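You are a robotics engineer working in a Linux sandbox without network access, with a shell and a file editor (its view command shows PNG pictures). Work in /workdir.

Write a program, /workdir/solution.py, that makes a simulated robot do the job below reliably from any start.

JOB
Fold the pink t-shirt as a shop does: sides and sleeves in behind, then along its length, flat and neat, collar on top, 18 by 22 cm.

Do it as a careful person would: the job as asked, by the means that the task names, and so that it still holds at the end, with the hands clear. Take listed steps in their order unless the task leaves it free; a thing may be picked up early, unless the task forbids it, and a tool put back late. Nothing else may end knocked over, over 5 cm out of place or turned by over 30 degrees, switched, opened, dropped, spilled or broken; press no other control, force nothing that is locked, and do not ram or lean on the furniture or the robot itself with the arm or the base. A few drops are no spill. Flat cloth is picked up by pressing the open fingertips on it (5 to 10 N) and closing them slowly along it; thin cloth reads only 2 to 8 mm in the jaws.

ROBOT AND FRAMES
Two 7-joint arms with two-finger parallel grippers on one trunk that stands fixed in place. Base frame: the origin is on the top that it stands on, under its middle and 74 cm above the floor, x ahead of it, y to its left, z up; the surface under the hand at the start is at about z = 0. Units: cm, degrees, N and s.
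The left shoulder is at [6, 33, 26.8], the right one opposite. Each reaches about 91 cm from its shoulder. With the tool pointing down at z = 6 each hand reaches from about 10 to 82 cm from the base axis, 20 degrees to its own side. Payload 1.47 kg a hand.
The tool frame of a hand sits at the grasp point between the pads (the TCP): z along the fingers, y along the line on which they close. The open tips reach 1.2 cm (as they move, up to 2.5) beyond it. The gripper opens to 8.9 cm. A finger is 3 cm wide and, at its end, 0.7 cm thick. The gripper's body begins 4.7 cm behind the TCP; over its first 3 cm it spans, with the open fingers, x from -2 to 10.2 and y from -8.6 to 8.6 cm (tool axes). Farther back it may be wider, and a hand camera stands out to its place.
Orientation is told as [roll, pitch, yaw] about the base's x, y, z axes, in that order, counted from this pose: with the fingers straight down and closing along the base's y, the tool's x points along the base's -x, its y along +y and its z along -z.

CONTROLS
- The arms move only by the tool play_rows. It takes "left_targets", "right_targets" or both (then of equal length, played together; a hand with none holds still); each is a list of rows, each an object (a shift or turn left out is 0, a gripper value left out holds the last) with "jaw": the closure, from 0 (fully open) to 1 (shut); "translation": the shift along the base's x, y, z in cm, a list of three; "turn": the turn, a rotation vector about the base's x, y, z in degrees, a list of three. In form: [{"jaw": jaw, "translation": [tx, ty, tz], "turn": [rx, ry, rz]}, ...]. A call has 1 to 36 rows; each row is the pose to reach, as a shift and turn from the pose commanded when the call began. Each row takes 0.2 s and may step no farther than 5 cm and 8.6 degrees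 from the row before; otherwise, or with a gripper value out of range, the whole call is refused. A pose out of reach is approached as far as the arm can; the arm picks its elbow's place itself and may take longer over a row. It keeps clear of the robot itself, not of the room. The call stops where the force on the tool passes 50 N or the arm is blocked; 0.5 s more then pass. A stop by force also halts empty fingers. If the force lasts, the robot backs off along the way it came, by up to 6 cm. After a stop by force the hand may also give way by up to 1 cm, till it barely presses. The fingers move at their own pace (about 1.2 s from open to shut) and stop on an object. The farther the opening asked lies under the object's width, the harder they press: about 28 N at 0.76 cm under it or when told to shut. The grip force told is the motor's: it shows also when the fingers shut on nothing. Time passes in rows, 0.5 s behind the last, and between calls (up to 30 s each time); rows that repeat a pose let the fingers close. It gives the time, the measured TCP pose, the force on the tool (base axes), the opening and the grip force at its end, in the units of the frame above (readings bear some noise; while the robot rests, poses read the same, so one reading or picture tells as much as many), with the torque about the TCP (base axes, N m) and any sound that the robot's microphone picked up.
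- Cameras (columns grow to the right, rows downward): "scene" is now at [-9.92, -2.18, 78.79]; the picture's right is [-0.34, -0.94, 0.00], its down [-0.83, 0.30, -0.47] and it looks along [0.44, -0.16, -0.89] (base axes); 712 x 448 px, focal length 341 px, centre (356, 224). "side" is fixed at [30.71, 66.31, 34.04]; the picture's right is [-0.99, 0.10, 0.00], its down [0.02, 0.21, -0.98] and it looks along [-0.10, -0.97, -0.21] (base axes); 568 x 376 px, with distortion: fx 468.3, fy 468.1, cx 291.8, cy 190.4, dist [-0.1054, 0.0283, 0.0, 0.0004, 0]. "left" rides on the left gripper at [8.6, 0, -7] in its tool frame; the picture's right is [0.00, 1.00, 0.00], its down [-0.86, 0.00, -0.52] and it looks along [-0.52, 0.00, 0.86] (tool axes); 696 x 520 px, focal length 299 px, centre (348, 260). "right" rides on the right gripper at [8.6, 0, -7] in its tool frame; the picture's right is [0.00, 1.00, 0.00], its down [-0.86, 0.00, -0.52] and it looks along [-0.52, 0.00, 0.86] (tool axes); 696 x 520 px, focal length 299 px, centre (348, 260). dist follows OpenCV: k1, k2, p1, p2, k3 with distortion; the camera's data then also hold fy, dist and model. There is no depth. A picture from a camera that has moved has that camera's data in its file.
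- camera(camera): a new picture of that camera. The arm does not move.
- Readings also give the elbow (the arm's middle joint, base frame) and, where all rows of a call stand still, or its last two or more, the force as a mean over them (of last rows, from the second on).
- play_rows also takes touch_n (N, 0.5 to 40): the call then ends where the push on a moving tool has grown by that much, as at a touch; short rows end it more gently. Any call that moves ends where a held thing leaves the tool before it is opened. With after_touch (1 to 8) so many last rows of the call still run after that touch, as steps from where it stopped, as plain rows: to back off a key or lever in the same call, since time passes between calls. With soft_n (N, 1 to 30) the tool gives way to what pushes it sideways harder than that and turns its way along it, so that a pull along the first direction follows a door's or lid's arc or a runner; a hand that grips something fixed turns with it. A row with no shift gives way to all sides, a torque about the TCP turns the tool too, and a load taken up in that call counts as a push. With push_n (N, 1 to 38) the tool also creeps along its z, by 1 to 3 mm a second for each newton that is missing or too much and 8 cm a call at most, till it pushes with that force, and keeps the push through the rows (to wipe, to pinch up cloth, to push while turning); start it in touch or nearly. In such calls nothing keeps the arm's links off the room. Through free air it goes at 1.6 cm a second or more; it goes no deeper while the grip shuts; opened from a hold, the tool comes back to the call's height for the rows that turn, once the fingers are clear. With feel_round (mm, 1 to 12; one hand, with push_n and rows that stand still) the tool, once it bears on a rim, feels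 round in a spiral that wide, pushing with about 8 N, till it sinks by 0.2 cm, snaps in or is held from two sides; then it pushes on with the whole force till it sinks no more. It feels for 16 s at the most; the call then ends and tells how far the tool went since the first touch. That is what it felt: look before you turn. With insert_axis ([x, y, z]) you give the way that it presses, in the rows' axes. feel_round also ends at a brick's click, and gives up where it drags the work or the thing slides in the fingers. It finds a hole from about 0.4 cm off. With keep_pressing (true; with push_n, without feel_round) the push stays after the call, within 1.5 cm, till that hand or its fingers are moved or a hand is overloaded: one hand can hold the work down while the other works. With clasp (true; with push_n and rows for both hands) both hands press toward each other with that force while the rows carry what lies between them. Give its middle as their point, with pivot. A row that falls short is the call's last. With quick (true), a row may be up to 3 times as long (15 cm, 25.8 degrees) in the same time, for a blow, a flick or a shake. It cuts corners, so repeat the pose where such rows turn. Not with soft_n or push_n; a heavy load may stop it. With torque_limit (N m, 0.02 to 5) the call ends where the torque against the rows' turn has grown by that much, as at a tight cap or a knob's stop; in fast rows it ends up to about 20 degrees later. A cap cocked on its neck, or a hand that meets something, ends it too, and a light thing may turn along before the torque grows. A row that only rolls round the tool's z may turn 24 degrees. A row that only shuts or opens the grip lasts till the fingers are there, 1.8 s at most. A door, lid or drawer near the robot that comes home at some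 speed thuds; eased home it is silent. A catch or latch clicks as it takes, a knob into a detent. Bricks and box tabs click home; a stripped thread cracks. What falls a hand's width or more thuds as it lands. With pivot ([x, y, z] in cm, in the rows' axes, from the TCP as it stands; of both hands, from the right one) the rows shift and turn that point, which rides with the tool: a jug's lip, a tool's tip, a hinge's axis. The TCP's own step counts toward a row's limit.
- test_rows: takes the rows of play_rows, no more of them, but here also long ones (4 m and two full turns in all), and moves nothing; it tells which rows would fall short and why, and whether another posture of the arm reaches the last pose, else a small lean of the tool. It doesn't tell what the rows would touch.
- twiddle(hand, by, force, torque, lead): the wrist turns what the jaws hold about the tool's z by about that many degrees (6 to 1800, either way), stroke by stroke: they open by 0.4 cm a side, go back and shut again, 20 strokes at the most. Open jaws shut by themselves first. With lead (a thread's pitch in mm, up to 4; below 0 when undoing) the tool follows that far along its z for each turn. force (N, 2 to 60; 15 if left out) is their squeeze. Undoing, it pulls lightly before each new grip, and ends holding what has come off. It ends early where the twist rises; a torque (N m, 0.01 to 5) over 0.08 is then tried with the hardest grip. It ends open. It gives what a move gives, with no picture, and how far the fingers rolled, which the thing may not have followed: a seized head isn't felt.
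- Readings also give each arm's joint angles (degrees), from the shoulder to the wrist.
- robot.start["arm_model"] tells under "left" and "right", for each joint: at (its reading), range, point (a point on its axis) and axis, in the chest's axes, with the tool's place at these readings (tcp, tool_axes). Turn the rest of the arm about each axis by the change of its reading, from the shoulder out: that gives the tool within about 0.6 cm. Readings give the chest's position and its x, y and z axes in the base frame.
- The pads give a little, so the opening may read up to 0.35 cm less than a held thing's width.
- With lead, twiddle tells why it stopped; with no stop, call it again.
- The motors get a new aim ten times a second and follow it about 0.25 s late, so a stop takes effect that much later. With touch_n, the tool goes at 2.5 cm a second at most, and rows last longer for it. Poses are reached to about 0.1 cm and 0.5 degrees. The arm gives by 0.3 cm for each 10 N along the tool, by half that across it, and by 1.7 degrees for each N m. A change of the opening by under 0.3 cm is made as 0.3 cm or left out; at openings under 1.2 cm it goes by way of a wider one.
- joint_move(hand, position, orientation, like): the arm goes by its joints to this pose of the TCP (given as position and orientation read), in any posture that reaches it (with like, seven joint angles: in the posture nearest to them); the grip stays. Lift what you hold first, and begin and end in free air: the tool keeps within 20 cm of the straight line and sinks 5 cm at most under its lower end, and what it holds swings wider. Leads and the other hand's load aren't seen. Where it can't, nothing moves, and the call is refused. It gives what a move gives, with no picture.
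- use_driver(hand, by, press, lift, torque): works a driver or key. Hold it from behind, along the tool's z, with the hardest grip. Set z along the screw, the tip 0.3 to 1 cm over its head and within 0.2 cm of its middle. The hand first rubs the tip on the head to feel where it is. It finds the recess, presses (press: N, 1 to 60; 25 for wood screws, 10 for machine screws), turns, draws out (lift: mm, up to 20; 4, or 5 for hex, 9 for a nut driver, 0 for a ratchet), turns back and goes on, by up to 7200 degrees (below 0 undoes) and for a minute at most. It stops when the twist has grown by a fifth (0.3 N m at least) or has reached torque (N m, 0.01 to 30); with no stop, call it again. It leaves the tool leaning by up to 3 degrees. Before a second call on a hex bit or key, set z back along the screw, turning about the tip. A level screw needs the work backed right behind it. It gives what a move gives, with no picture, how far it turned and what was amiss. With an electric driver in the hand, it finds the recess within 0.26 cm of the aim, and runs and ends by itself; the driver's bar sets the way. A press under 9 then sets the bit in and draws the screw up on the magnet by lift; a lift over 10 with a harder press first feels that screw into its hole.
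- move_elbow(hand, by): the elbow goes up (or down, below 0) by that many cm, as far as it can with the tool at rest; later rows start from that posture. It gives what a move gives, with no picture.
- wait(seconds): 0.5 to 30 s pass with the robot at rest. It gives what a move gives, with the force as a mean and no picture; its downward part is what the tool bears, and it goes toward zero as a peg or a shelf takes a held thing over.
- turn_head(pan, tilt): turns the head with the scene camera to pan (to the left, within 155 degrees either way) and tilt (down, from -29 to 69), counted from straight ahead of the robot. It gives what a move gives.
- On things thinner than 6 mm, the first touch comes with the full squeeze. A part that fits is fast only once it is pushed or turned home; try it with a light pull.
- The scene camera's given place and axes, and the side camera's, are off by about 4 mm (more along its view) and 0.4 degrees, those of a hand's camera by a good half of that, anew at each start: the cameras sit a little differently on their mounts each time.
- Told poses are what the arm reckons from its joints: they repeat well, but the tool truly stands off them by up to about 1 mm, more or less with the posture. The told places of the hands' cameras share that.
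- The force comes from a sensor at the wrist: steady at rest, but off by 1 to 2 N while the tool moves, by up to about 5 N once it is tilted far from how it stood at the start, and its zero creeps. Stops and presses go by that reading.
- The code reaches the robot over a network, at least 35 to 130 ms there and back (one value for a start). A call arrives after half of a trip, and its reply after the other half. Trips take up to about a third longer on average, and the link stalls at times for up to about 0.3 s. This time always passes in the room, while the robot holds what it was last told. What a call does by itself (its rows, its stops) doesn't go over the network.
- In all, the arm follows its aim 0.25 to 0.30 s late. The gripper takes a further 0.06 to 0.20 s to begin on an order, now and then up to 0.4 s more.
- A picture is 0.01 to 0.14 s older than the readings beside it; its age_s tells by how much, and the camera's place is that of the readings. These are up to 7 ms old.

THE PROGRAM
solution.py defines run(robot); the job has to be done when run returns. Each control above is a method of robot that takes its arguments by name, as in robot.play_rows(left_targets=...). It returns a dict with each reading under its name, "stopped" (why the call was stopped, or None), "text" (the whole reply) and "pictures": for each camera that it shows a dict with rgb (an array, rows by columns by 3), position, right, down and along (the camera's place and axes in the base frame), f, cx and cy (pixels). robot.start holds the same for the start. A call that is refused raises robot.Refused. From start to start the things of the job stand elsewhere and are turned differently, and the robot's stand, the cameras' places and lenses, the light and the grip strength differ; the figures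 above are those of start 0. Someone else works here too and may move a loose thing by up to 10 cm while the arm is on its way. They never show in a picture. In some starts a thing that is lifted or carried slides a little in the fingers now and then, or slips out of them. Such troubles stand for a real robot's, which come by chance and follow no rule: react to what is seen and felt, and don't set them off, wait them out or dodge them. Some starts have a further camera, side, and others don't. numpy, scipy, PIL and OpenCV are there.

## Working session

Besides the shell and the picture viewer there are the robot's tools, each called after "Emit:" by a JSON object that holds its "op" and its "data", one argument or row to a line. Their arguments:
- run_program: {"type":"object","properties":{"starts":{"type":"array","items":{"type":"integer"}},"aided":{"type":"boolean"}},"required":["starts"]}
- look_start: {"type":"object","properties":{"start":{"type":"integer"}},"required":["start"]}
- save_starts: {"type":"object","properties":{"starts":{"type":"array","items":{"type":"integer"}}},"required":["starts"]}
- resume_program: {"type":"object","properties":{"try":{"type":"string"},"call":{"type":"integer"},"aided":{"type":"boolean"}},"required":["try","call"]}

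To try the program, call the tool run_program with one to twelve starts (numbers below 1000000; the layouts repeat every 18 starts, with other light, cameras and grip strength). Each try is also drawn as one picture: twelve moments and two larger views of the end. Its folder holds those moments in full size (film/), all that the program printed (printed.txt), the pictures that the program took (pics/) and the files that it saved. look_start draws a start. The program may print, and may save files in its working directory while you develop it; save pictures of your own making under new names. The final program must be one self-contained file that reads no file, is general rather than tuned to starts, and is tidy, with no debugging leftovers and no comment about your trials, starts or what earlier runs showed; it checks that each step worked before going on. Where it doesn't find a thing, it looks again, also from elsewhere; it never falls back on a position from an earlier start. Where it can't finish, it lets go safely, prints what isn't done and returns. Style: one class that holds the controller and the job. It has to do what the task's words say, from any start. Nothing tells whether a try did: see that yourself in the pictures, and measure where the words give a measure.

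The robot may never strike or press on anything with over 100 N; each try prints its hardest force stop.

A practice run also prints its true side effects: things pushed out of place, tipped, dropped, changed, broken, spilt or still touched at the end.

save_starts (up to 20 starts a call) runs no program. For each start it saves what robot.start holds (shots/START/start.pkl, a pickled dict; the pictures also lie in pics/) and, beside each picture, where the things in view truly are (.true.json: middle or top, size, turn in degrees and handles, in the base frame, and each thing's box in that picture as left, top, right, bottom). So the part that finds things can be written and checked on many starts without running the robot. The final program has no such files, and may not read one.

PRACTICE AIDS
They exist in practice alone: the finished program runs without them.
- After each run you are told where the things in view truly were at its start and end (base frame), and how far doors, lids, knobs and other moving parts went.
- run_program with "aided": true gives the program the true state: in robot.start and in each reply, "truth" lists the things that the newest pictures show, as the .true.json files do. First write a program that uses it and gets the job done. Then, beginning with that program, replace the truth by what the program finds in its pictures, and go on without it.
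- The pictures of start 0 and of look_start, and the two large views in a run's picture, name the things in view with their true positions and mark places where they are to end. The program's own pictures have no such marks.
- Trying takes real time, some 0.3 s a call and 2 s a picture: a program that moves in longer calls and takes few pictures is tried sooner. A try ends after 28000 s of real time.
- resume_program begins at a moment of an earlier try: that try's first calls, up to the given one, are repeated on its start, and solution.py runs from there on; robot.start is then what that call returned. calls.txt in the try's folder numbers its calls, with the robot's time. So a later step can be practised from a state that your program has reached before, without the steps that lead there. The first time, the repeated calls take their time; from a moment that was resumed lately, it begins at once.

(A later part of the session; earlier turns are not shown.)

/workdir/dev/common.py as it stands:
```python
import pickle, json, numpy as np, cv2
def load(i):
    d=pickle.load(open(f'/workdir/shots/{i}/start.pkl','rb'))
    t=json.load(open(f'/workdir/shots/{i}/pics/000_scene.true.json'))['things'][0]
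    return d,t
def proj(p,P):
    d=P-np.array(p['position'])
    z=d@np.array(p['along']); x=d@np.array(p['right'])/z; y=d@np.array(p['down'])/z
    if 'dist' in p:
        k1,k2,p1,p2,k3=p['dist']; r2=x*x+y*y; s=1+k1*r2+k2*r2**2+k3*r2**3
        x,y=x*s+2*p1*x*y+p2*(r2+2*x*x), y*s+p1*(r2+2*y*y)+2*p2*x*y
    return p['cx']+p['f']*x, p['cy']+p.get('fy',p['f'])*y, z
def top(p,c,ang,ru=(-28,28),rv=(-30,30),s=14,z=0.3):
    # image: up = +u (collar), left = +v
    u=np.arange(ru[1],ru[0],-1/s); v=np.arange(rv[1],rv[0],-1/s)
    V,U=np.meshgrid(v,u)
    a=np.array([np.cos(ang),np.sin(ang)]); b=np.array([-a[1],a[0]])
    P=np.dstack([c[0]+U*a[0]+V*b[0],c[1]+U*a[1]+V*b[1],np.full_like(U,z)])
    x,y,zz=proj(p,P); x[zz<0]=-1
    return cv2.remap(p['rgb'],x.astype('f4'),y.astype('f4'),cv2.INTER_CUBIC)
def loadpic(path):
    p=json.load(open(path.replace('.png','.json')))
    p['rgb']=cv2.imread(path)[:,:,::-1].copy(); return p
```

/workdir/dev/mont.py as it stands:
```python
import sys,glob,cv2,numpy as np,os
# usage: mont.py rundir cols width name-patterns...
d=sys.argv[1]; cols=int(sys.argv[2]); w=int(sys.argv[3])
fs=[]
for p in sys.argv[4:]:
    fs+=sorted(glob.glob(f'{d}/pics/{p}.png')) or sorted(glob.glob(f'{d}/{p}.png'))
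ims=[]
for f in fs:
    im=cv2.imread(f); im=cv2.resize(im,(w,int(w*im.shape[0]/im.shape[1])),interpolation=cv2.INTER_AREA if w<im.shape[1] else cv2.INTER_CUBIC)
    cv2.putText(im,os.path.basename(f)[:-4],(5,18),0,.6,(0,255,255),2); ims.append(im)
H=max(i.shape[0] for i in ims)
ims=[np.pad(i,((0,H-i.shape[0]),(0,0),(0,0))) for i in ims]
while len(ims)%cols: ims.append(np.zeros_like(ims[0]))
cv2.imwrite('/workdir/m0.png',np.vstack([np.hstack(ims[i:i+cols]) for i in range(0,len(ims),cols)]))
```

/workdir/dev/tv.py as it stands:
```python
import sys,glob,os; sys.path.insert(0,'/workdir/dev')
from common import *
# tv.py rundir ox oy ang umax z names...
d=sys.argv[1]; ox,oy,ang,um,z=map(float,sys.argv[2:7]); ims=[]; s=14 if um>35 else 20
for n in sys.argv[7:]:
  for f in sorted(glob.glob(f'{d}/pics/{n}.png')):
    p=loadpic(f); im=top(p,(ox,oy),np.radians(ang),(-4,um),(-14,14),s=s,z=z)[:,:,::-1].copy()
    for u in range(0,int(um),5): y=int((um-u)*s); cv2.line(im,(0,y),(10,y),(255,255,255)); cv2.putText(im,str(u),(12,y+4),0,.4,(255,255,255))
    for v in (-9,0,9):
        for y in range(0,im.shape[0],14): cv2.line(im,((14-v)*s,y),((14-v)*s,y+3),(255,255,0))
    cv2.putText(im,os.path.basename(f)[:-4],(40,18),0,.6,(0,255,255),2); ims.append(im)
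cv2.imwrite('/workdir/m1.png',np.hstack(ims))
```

Emit:
{"op": "run_program", "data": {
  "starts": [3,10],
  "aided": true
}}

```text
start 3: the program ran to its end; ended at 93 s after 59 calls; force stops 0; side effects: none; picture: runs/012_start3/film.png
truly, at the start (base frame, cm): pink t-shirt middle [30.7, 7.2, 0.2], its own corners (two of the hem, then the upper outer ends) [[16.6, -17.6, 0.2], [2.7, 12.6, 0.2], [30.5, 34.9, 0.3], [51.6, -11.0, 0.2]], the middle of its top edge [49.1, 15.6, 0.2], 100% lying open
truly, at the end (base frame, cm): pink t-shirt middle [37.0, -0.2, 0.7], its own corners (two of the hem, then the upper outer ends) [[14.9, -2.0, 1.4], [14.5, 2.4, 1.7], [47.9, -6.1, 0.5], [48.4, 5.8, 1.7]], the middle of its top edge [57.3, -0.2, 0.2], 52% lying open
 7.2 gap 2.48 g 0.7 | l [44.9 21.9  0.3] Fz 8.5 gap 2.4 g 0.9
[pinch] t=48.7 real=135  | r [17.9 14.2  0.3] Fz 5.0 gap 0.4 g 9.1 | l [45.5 21.1  0.3] Fz 7.7 gap 0.36 g 25.5
[fold_side] t=50.1 real=160  | r [17.8 13.   1.9] Fz 0.0 gap 0.36 g 8.2 | l [45.3 19.4  4.5] Fz -0.1 gap 0.36 g 27.7
[fold_side] t=52.7 real=206  | r [17.9  5.3  1.6] Fz 0.4 gap 0.32 g 6.9 | l [46.3 -0.9  2. ] Fz 0.7 gap 0.36 g 27.6
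[fold_side] t=54.4 real=228  | r [18.   5.3  1.6] Fz 0.2 gap 5.0 g 0.2 | l [46.2 -0.8  1.8] Fz 0.2 gap 5.04 g 0.1
[fold_side] t=56.2 real=241  | r [17.9 -0.7  1. ] Fz 0.1 gap 5.0 g 0.0 | l [42.6 -6.8  1.5] Fz 0.2 gap 5.04 g 0.1
  * (array([14.37,  0.51]), np.float64(-0.21869712650020717))
  * truth [[-0.2, -16.8], [0.1, 2.1], [33.9, -6.2], [34.5, -25.4]] [43.1 -0. ] z [0.2, 1.7, 0.5, 0.2] 0.2 2.2 0.79
  * side 1 [8.7 8.7 8.7 8.7 8.7 8.6 8.5 8.6 8.5 8.3 8.1]
  * side -1 [-16.5 -16.5 -16.5 -16.5 -16.5 -16.5 -19.7 -22.9 -25.4 -21.1 -13.3]
  * top [43.1 44.2 44.1 43.4 43.1 43.2 43.8 44.4 43. ] hem [ 0.   0.1  0.   0.   0.  -0.  -0.  -0.1 -0.4]
[fold_side] t=66.2 real=269  | l [33.9 33.9 24.9] Fz 0.2 gap 8.88 g 0.0
[approach] t=69.8 real=273  | l [ 17.9 -14.4   3.3] Fz 0.2 gap 2.52 g 0.1 | r [ 45.1 -21.3   3.4] Fz 0.0 gap 2.4 g 0.0
  * moved left 0
  * moved right 0
[press] t=71.2 real=278  | l [ 17.8 -14.5   0.7] Fz 0.5 gap 2.52 g 0.1 | r [ 45.2 -21.4   0.5] Fz 0.4 gap 2.4 g 0.1
[press] t=72.6 real=288  | l [ 17.8 -14.6   0.4] Fz 6.9 gap 2.52 g 0.6 | r [ 45.4 -21.3   0.3] Fz 7.9 gap 2.44 g 0.5
[pinch] t=74.3 real=304  | l [ 17.8 -13.7   0.4] Fz 5.1 gap 0.2 g 11.7 | r [ 45.9 -20.6   0.3] Fz 7.7 gap 0.44 g 7.8
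[fold_side] t=75.6 real=324  | l [ 17.8 -12.4   1.9] Fz 0.1 gap 0.2 g 10.7 | r [ 45.7 -18.8   4.5] Fz 0.3 gap 0.44 g 7.2
[fold_side] t=78.5 real=379  | l [17.8 -4.8  1.7] Fz 1.1 gap 0.2 g 10.7 | r [46.8  1.3  1.9] Fz 0.8 gap 0.36 g 5.7
[fold_side] t=81.0 real=398  | l [17.8 -4.7  1.5] Fz 0.7 gap 5.0 g 0.0 | r [46.7  1.3  1.9] Fz 0.3 gap 5.04 g 0.1
[fold_side] t=82.6 real=411  | l [17.9  1.3  1.1] Fz 0.9 gap 5.0 g 0.3 | r [43.1  7.3  1.4] Fz 0.0 gap 5.04 g 0.2
  * truth [[0.5, -2.5], [0.1, 1.9], [33.6, -6.5], [34.0, 5.4]] [42.9 -0.5] z [1.4, 1.7, 0.5, 1.7] 0.2 2.4 0.52
  * side 1 [8.7 8.7 8.6 8.7 8.6 8.4 8.4 8.3 8.2 8.  7.6]
  * side -1 [-8.8 -9.2 -9.3 -9.3 -9.3 -9.2 -9.1 -9.1 -9.2 -9.1 -9.2]
  * top [42.8 44.3 43.4 43.  42.9 43.2 43.9 43.7 39.9] hem [-0.2  0.   0.   0.  -0.1 -0.  -0.2 -0.3 -0.5]
[run] t=92.9 real=431  | l [34. 34. 25.] Fz 0.5 gap 8.88 g 0.1

start 10: the program ran to its end; ended at 90 s after 59 calls; force stops 0; side effects: none; picture: runs/012_start10/film.png
truly, at the start (base frame, cm): pink t-shirt middle [42.1, 2.0, 0.2], its own corners (two of the hem, then the upper outer ends) [[19.2, -14.9, 0.2], [18.8, 18.4, 0.2], [53.3, 27.4, 0.3], [53.8, -23.0, 0.2]], the middle of its top edge [62.4, 2.3, 0.2], 100% lying open
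truly, at the end (base frame, cm): pink t-shirt middle [42.7, 0.3, 0.7], its own corners (two of the hem, then the upper outer ends) [[20.4, -3.7, 1.3], [23.2, 7.7, 2.2], [53.2, -6.9, 0.9], [54.0, 6.7, 1.8]], the middle of its top edge [62.9, 0.2, 0.2], 52% lying open
 [50.  21.7  0.2] Fz 7.4 gap 2.39 g 0.1
[pinch] t=45.6 real=133  | r [23.6 14.2  0.2] Fz 4.9 gap 0.13 g 7.9 | l [50.6 20.9  0.2] Fz 5.2 gap 0.36 g 27.7
[fold_side] t=47.8 real=167  | r [23.4 13.   1.9] Fz -0.3 gap 0.13 g 8.3 | l [50.4 19.4  4.4] Fz 0.1 gap 0.36 g 27.5
[fold_side] t=50.4 real=214  | r [23.5  5.5  1.5] Fz -0.2 gap 0.13 g 7.6 | l [51.3 -0.8  1.9] Fz 0.5 gap 0.31 g 27.4
[fold_side] t=52.1 real=233  | r [23.5  5.6  1.7] Fz -0.1 gap 5.04 g 0.0 | l [51.4 -0.7  1.8] Fz -0.3 gap 4.97 g 0.0
[fold_side] t=53.9 real=244  | r [23.5 -0.5  1.1] Fz -0.3 gap 5.04 g 0.0 | l [47.4 -6.6  1.4] Fz -0.3 gap 4.97 g 0.2
  * (array([20.  ,  0.53]), np.float64(-0.0521245222447316))
  * truth [[-0.2, -16.7], [3.8, 7.3], [33.3, -7.2], [34.5, -25.2]] [43.1  0.1] z [0.2, 2.2, 1.1, 0.2] 0.2 2.3 0.78
  * side 1 [9.3 9.3 9.2 9.1 8.8 8.7 8.6 8.5 8.5 8.5 8.4]
  * side -1 [-16.4 -16.4 -16.4 -16.4 -16.4 -16.4 -20.4 -22.9 -25.4 -20.2 -11.8]
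  * top [42.5 43.6 43.5 42.9 42.6 42.7 43.2 43.8 42.5] hem [-0.  -0.  -0.  -0.1 -0.  -0.   0.   0.1 -0.1]
[fold_side] t=63.5 real=268  | l [34. 34. 25.] Fz 0.1 gap 8.89 g 0.0
[approach] t=67.5 real=272  | l [ 23.6 -14.4   3.4] Fz 0.0 gap 2.47 g 0.1 | r [ 50.5 -21.    3.4] Fz -0.1 gap 2.37 g 0.0
  * moved left 0
  * moved right 0
[press] t=68.8 real=277  | l [ 23.4 -14.4   0.5] Fz 0.0 gap 2.47 g 0.1 | r [ 50.5 -21.    0.5] Fz -0.6 gap 2.39 g 0.0
[press] t=70.3 real=288  | l [ 23.5 -14.4   0.2] Fz 8.2 gap 2.47 g 0.6 | r [ 50.7 -21.    0.2] Fz 7.7 gap 2.39 g 0.5
[pinch] t=72.5 real=313  | l [ 23.6 -13.5   0.2] Fz 4.6 gap 0.23 g 6.8 | r [ 51.2 -20.2   0.2] Fz 6.5 gap 0.36 g 27.7
[fold_side] t=73.8 real=341  | l [ 23.4 -12.3   1.8] Fz 0.0 gap 0.21 g 4.5 | r [ 50.9 -18.6   4.3] Fz -0.4 gap 0.36 g 28.2
[fold_side] t=76.5 real=406  | l [23.4 -4.8  1.7] Fz 0.1 gap 0.21 g 4.7 | r [51.9  1.3  1.9] Fz -0.2 gap 0.29 g 28.1
[fold_side] t=78.2 real=426  | l [23.5 -4.8  1.5] Fz 0.0 gap 4.99 g 0.0 | r [51.8  1.1  1.9] Fz -0.5 gap 4.99 g 0.2
[fold_side] t=79.8 real=437  | l [23.5  1.1  1.2] Fz -0.1 gap 4.99 g 0.0 | r [48.4  7.2  1.4] Fz -0.6 gap 4.99 g 0.1
  * truth [[0.4, -4.2], [3.2, 7.2], [33.2, -7.4], [34.0, 6.2]] [42.9 -0.3] z [1.3, 2.2, 0.9, 1.8] 0.2 2.6 0.52
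  * side 1 [8.9 9.  8.9 9.  8.7 8.6 8.5 8.4 8.3 8.2 8. ]
  * side -1 [-9.4 -9.3 -9.  -8.7 -8.7 -8.6 -8.6 -8.7 -8.7 -8.5 -8.3]
  * top [42.5 43.7 43.2 42.6 42.5 42.7 43.4 43.4 42.2] hem [-0.   0.2 -0.1 -0.1 -0.1 -0.1 -0.1 -0.2 -0.4]
[run] t=90.2 real=454  | l [34.  34.  25.1] Fz -0.1 gap 8.89 g 0.0
```

```bash
cd /workdir && head -22 runs/012_start3/printed.txt | cut -c1-220; head -22 runs/012_start10/printed.txt | cut -c1-220; ls runs/012_start3/pics/*.png | xargs -n1 basename | tr '\n' ' '; cat runs/012_start10/calls.txt | tr '\n' ';'
```

```text
  * cal [ 0.14 -0.  ] 0.0
  * bias [ 0.07 -0.07] edge 64.96
  * open (array([ 9.6 , -2.41]), np.float64(24.795402377280865)) 16.58 45.03 0.13
  * truth [[-0.0, -16.7], [0.0, 16.5], [34.6, 25.1], [34.5, -25.4]] [43.4 -0.2] z [0.2, 0.2, 0.3, 0.2] 0.2 0.8 1.0
  * open (array([ 9.6 , -2.41]), np.float64(24.795402377280865)) 16.58 45.03 0.13
[square_up] t=18.6 real=24  | l [33.9 34.1 24.9] Fz 0.1 gap 8.88 g 0.1
[approach] t=22.6 real=29  | l [27.5 18.8  2.2] Fz 0.3 gap 8.88 g 0.0 | r [32.6 -4.8  2.1] Fz 0.0 gap 8.88 g 0.0
  * moved left 0
  * moved right 0
[press] t=24.0 real=35  | l [27.5 18.8 -0.7] Fz 0.3 gap 8.88 g 0.1 | r [32.6 -4.8 -0.8] Fz 0.5 gap 8.88 g 0.1
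[press] t=25.4 real=49  | l [27.5 18.8 -1. ] Fz 5.1 gap 8.88 g 0.1 | r [32.7 -4.8 -0.9] Fz 4.3 gap 8.88 g 0.6
[slide] t=28.5 real=75  | l [39.5 11.8 -1. ] Fz 3.5 gap 8.88 g 0.7 | r [ 34.4 -11.7  -1. ] Fz 4.1 gap 8.88 g 0.1
  * open (array([14.45,  0.04]), np.float64(0.1398924971603493)) 16.53 44.89 0.41
  * truth [[0.0, -16.8], [-0.1, 16.5], [34.0, 25.1], [34.6, -25.3]] [43.2 -0. ] z [0.2, 0.2, 0.2, 0.2] 0.2 0.8 1.0
[fold_side] t=38.8 real=93  | l [34.  33.9 24.9] Fz 0.1 gap 8.88 g 0.1
[approach] t=43.4 real=97  | r [18.1 15.   3.3] Fz 0.2 gap 2.48 g 0.0 | l [44.8 22.1  3.4] Fz 0.3 gap 2.4 g 0.1
  * moved left 0
  * moved right 0
[press] t=45.5 real=107  | r [17.8 15.   0.5] Fz 0.1 gap 2.48 g 0.1 | l [44.7 21.9  0.6] Fz 0.4 gap 2.4 g 0.0
[press] t=47.0 real=116  | r [17.9 15.2  0.3] Fz 7.2 gap 2.48 g 0.7 | l [44.9 21.9  0.3] Fz 8.5 gap 2.4 g 0.9
[pinch] t=48.7 real=135  | r [17.9 14.2  0.3] Fz 5.0 gap 0.4 g 9.1 | l [45.5 21.1  0.3] Fz 7.7 gap 0.36 g 25.5
[fold_side] t=50.1 real=160  | r [17.8 13.   1.9] Fz 0.0 gap 0.36 g 8.2 | l [45.3 19.4  4.5] Fz -0.1 gap 0.36 g 27.7
  * cal [-0.37  0.61] 0.0
  * bias [0.12 0.49] edge 71.92
  * open (array([18.98,  1.71]), np.float64(0.9681323094873714)) 16.46 44.55 0.12
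  * truth [[-0.1, -16.6], [0.1, 16.7], [34.8, 25.1], [34.4, -25.3]] [43.4 -0.1] z [0.2, 0.2, 0.3, 0.2] 0.2 0.8 1.0
  * open (array([18.98,  1.71]), np.float64(0.9681323094873714)) 16.46 44.55 0.12
[square_up] t=18.2 real=30  | l [34.  33.9 24.9] Fz 0.5 gap 8.89 g 0.1
[approach] t=21.8 real=34  | l [41.1 14.   2.1] Fz -0.1 gap 8.89 g 0.0 | r [41.3 -9.8  2.1] Fz -0.1 gap 8.89 g 0.0
  * moved left 0
  * moved right 0
[press] t=23.1 real=40  | l [41.2 14.1 -0.7] Fz 0.0 gap 8.89 g 0.1 | r [41.4 -9.9 -0.6] Fz 0.0 gap 8.89 g 0.0
[press] t=24.6 real=49  | l [41.3 14.  -1. ] Fz 4.4 gap 8.89 g 0.3 | r [ 41.4 -10.   -1. ] Fz 4.7 gap 8.92 g 0.1
[slide] t=26.2 real=64  | l [42.4 12.  -1. ] Fz 2.7 gap 8.89 g 0.2 | r [ 42.2 -11.8  -1. ] Fz 4.2 gap 8.89 g 0.3
  * open (array([20.  ,  0.15]), np.float64(-0.045960817526185416)) 16.43 44.38 0.68
  * truth [[0.0, -16.6], [-0.0, 16.7], [33.9, 25.3], [34.6, -25.1]] [43.2  0.2] z [0.2, 0.2, 0.2, 0.2] 0.2 0.8 1.0
[fold_side] t=36.4 real=78  | l [34.1 33.9 25.1] Fz 0.1 gap 8.89 g 0.1
[approach] t=40.2 real=82  | r [23.5 15.   3.4] Fz -0.2 gap 2.55 g 0.0 | l [49.8 21.9  3.4] Fz 0.1 gap 2.37 g 0.1
  * moved left 0
  * moved right 0
[press] t=41.9 real=90  | r [23.5 15.1  0.6] Fz -0.2 gap 2.55 g 0.1 | l [49.9 21.7  0.5] Fz 0.2 gap 2.37 g 0.0
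[press] t=43.4 real=103  | r [23.6 15.1  0.2] Fz 7.9 gap 2.55 g 1.2 | l [50.  21.7  0.2] Fz 7.4 gap 2.39 g 0.1
[pinch] t=45.6 real=133  | r [23.6 14.2  0.2] Fz 4.9 gap 0.13 g 7.9 | l [50.6 20.9  0.2] Fz 5.2 gap 0.36 g 27.7
[fold_side] t=47.8 real=167  | r [23.4 13.   1.9] Fz -0.3 gap 0.13 g 8.3 | l [50.4 19.4  4.4] Fz 0.1 gap 0.36 g 27.5
000_left.png 000_right.png 000_scene.png 000_side.png 005_scene.png 007_left.png 010_left.png 014_left.png 015_right.png 023_left.png 027_left.png 028_right.png 033_left.png 034_right.png 037_left.png 038_right.png 042_left.png 043_right.png 047_left.png 051_left.png 052_right.png 057_left.png 058_right.png 062_left.png 063_right.png 066_left.png 067_right.png 071_left.png 1 3.8 s joint_move;2 7.3 s joint_move;3 8.5 s turn_head;4 8.6 s camera;5 11.9 s play_rows;6 12.0 s camera;7 15.3 s play_rows;8 15.4 s camera;9 18.2 s play_rows;10 21.8 s play_rows;11 21.9 s camera;12 22.1 s camera;13 23.1 s play_rows;14 24.6 s play_rows;15 26.2 s play_rows;16 29.9 s play_rows;17 32.8 s play_rows;18 32.9 s camera;19 36.4 s play_rows;20 40.2 s play_rows;21 40.6 s camera;22 40.7 s camera;23 41.9 s play_rows;24 43.4 s play_rows;25 45.6 s play_rows;26 45.8 s camera;27 45.9 s camera;28 47.8 s play_rows;29 50.4 s play_rows;30 50.5 s camera;31 50.7 s camera;32 52.1 s play_rows;33 53.9 s play_rows;34 54.0 s camera;35 54.1 s camera;36 57.7 s play_rows;37 60.6 s play_rows;38 60.7 s camera;39 63.5 s play_rows;40 67.5 s play_rows;41 67.6 s camera;42 67.7 s camera;43 68.8 s play_rows;44 70.3 s play_rows;45 72.5 s play_rows;46 72.6 s camera;47 72.7 s camera;48 73.8 s play_rows;49 76.5 s play_rows;50 76.6 s camera;51 76.7 s camera;52 78.2 s play_rows;53 79.8 s play_rows;54 80.0 s camera;55 80.1 s camera;56 83.7 s play_rows;57 86.6 s play_rows;58 86.7 s camera;59 90.2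 s play_rows;
```

View /workdir/runs/012_start3/film.png

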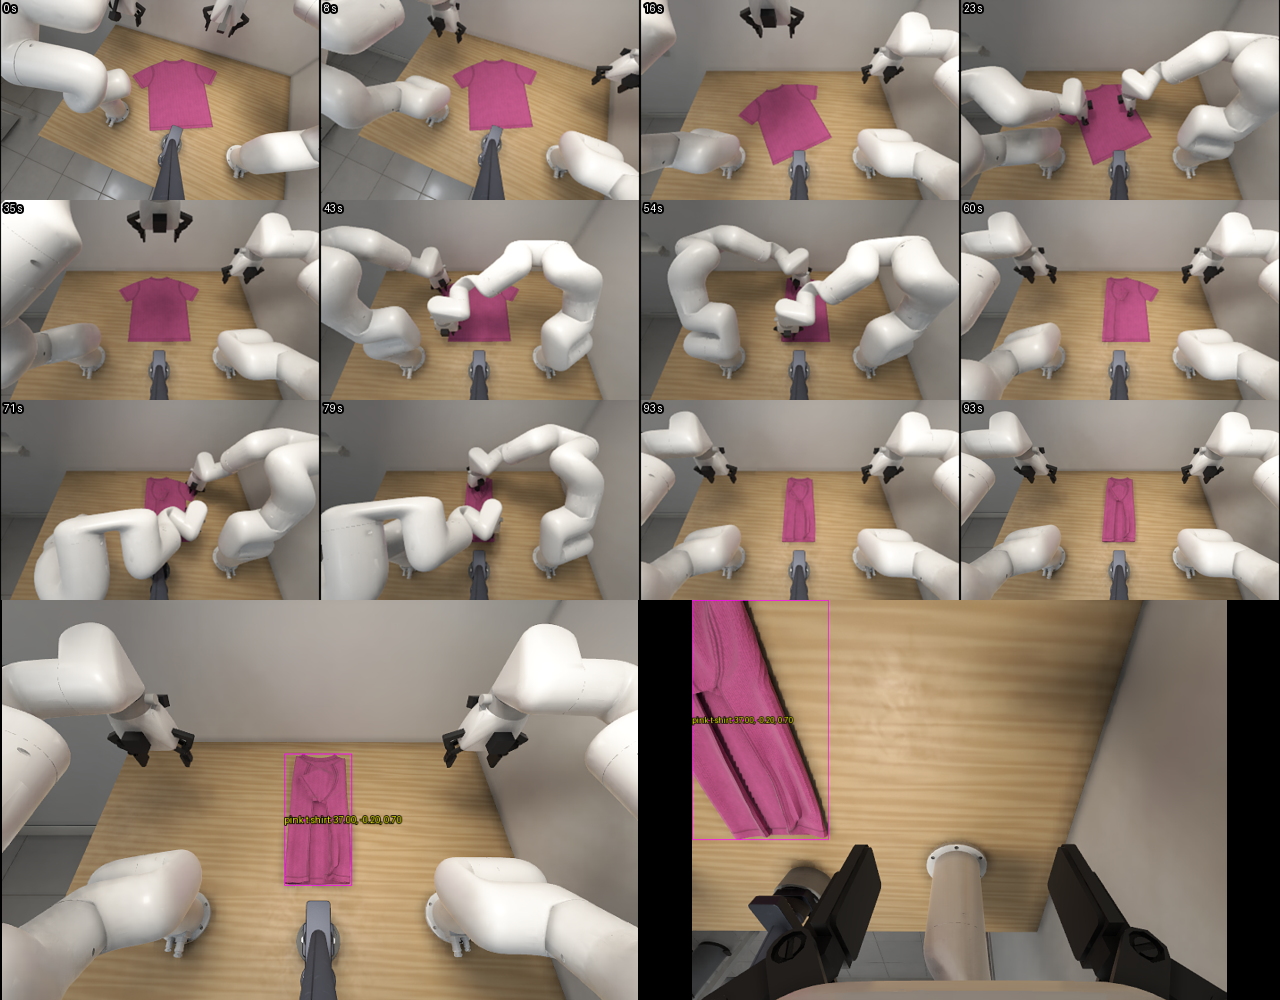

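```bash
cd /workdir && python3 dev/tv.py runs/012_start3 14.4 0.3 0 48 0.6 047_left 071_left && cp m1.png ma.png && ls runs/012_start10/pics/*.png | xargs -n1 basename | tr '\n' ' ' && python3 dev/tv.py runs/012_start10 20.1 0.7 0 48 0.6 $(ls runs/012_start10/pics/*_left.png | xargs -n1 basename | sed 's/.png//' | awk 'NR==10||NR==15') && python3 -c "
import cv2,numpy as np
cv2.imwrite('m1.png',np.hstack([cv2.imread('ma.png'),cv2.imread('m1.png')]))"; python3 dev/mont.py runs/012_start3 4 400 '03[3478]_*' '04[23]_*' '05[78]_*' '06[2367]_*'
```

```text
000_left.png 000_right.png 000_scene.png 000_side.png 005_scene.png 007_left.png 010_left.png 014_left.png 015_right.png 022_left.png 026_left.png 027_right.png 032_left.png 033_right.png 037_left.png 038_right.png 042_left.png 043_right.png 047_left.png 051_left.png 052_right.png 057_left.png 058_right.png 061_left.png 062_right.png 066_left.png 067_right.png 071_left.png 
```

View /workdir/m1.png

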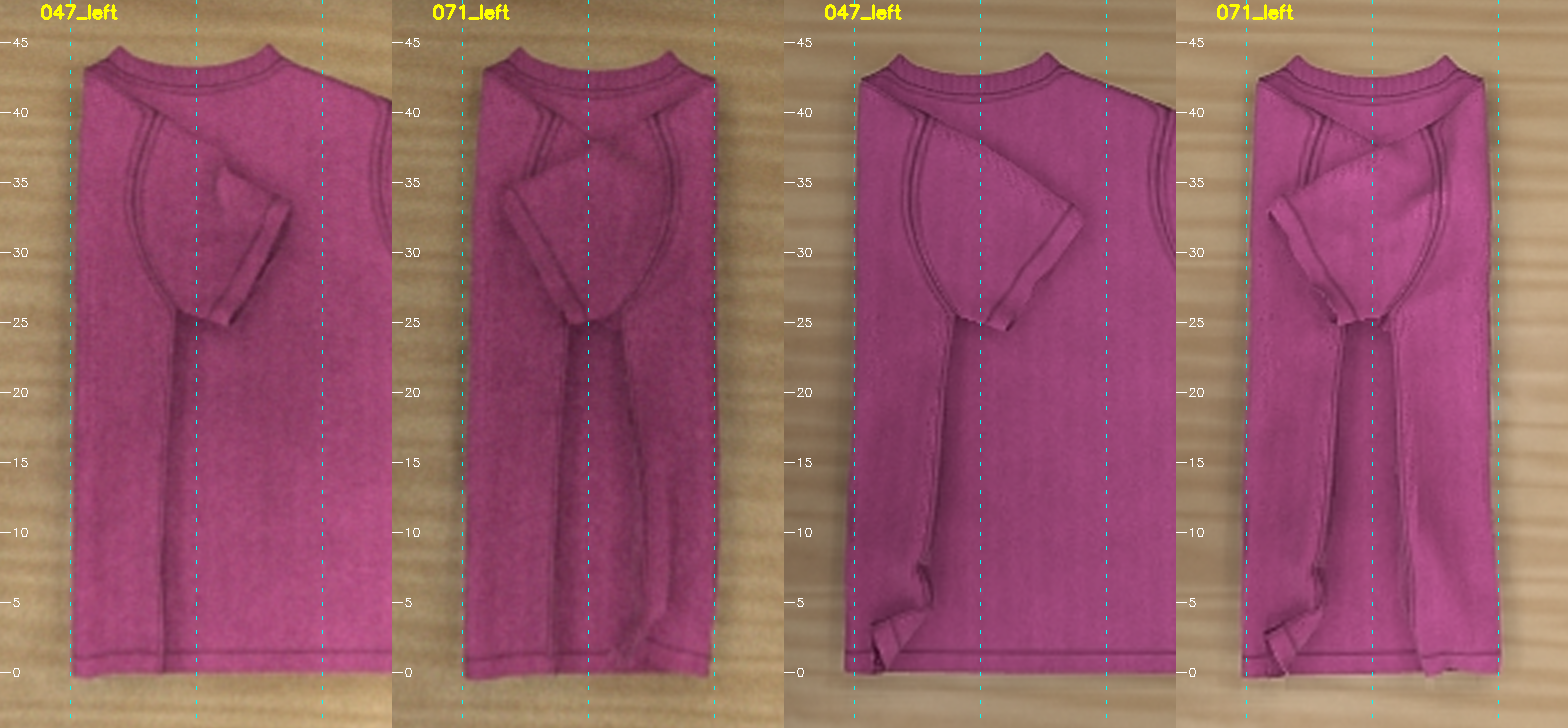

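View /workdir/m0.png

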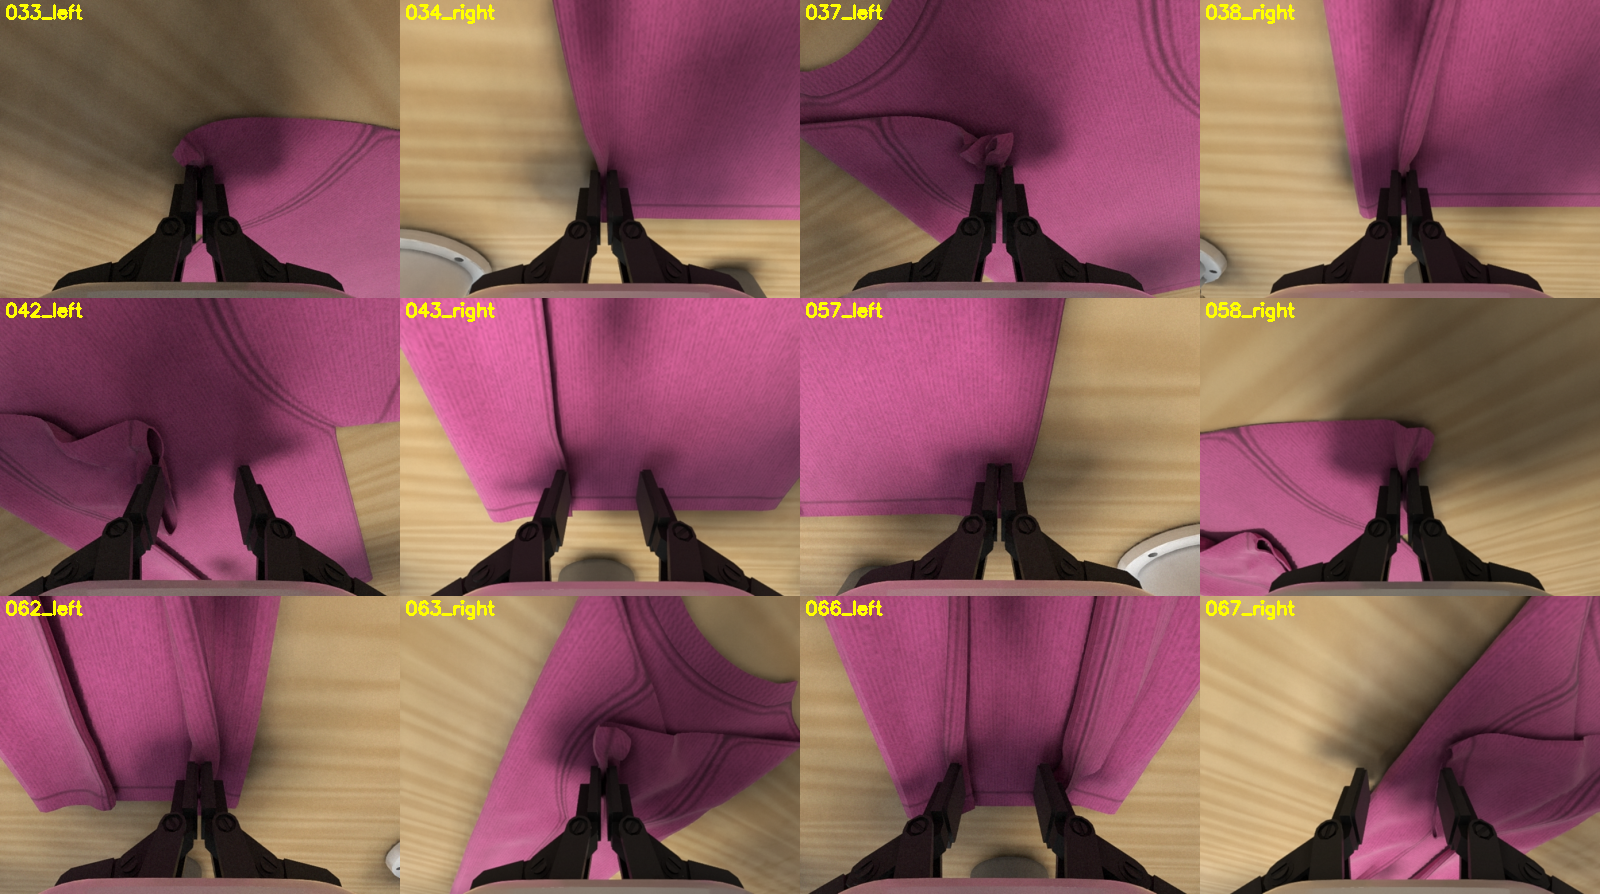

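```bash
cd /workdir && python3 - <<'EOF'
import cv2,numpy as np
L=[('012_start10','027_right'),('012_start10','033_right'),('012_start10','038_right'),('012_start10','043_right'),('012_start10','051_left'),('012_start10','057_left'),('012_start10','061_left'),('012_start10','066_left'),('012_start3','028_right'),('012_start3','034_right'),('012_start3','051_left'),('012_start3','057_left')]
ims=[]
for d,n in L:
    im=cv2.imread(f'runs/{d}/pics/{n}.png')[190:430,208:488]; im=cv2.resize(im,None,fx=1.4,fy=1.4,interpolation=cv2.INTER_CUBIC)
    im=cv2.convertScaleAbs(im,alpha=1.4); cv2.putText(im,d[4:]+' '+n,(5,18),0,.6,(0,255,255),2); ims.append(im)
cv2.imwrite('m0.png',np.vstack([np.hstack(ims[i:i+4]) for i in (0,4,8)]))
EOF
nproc
```

```text
2
```

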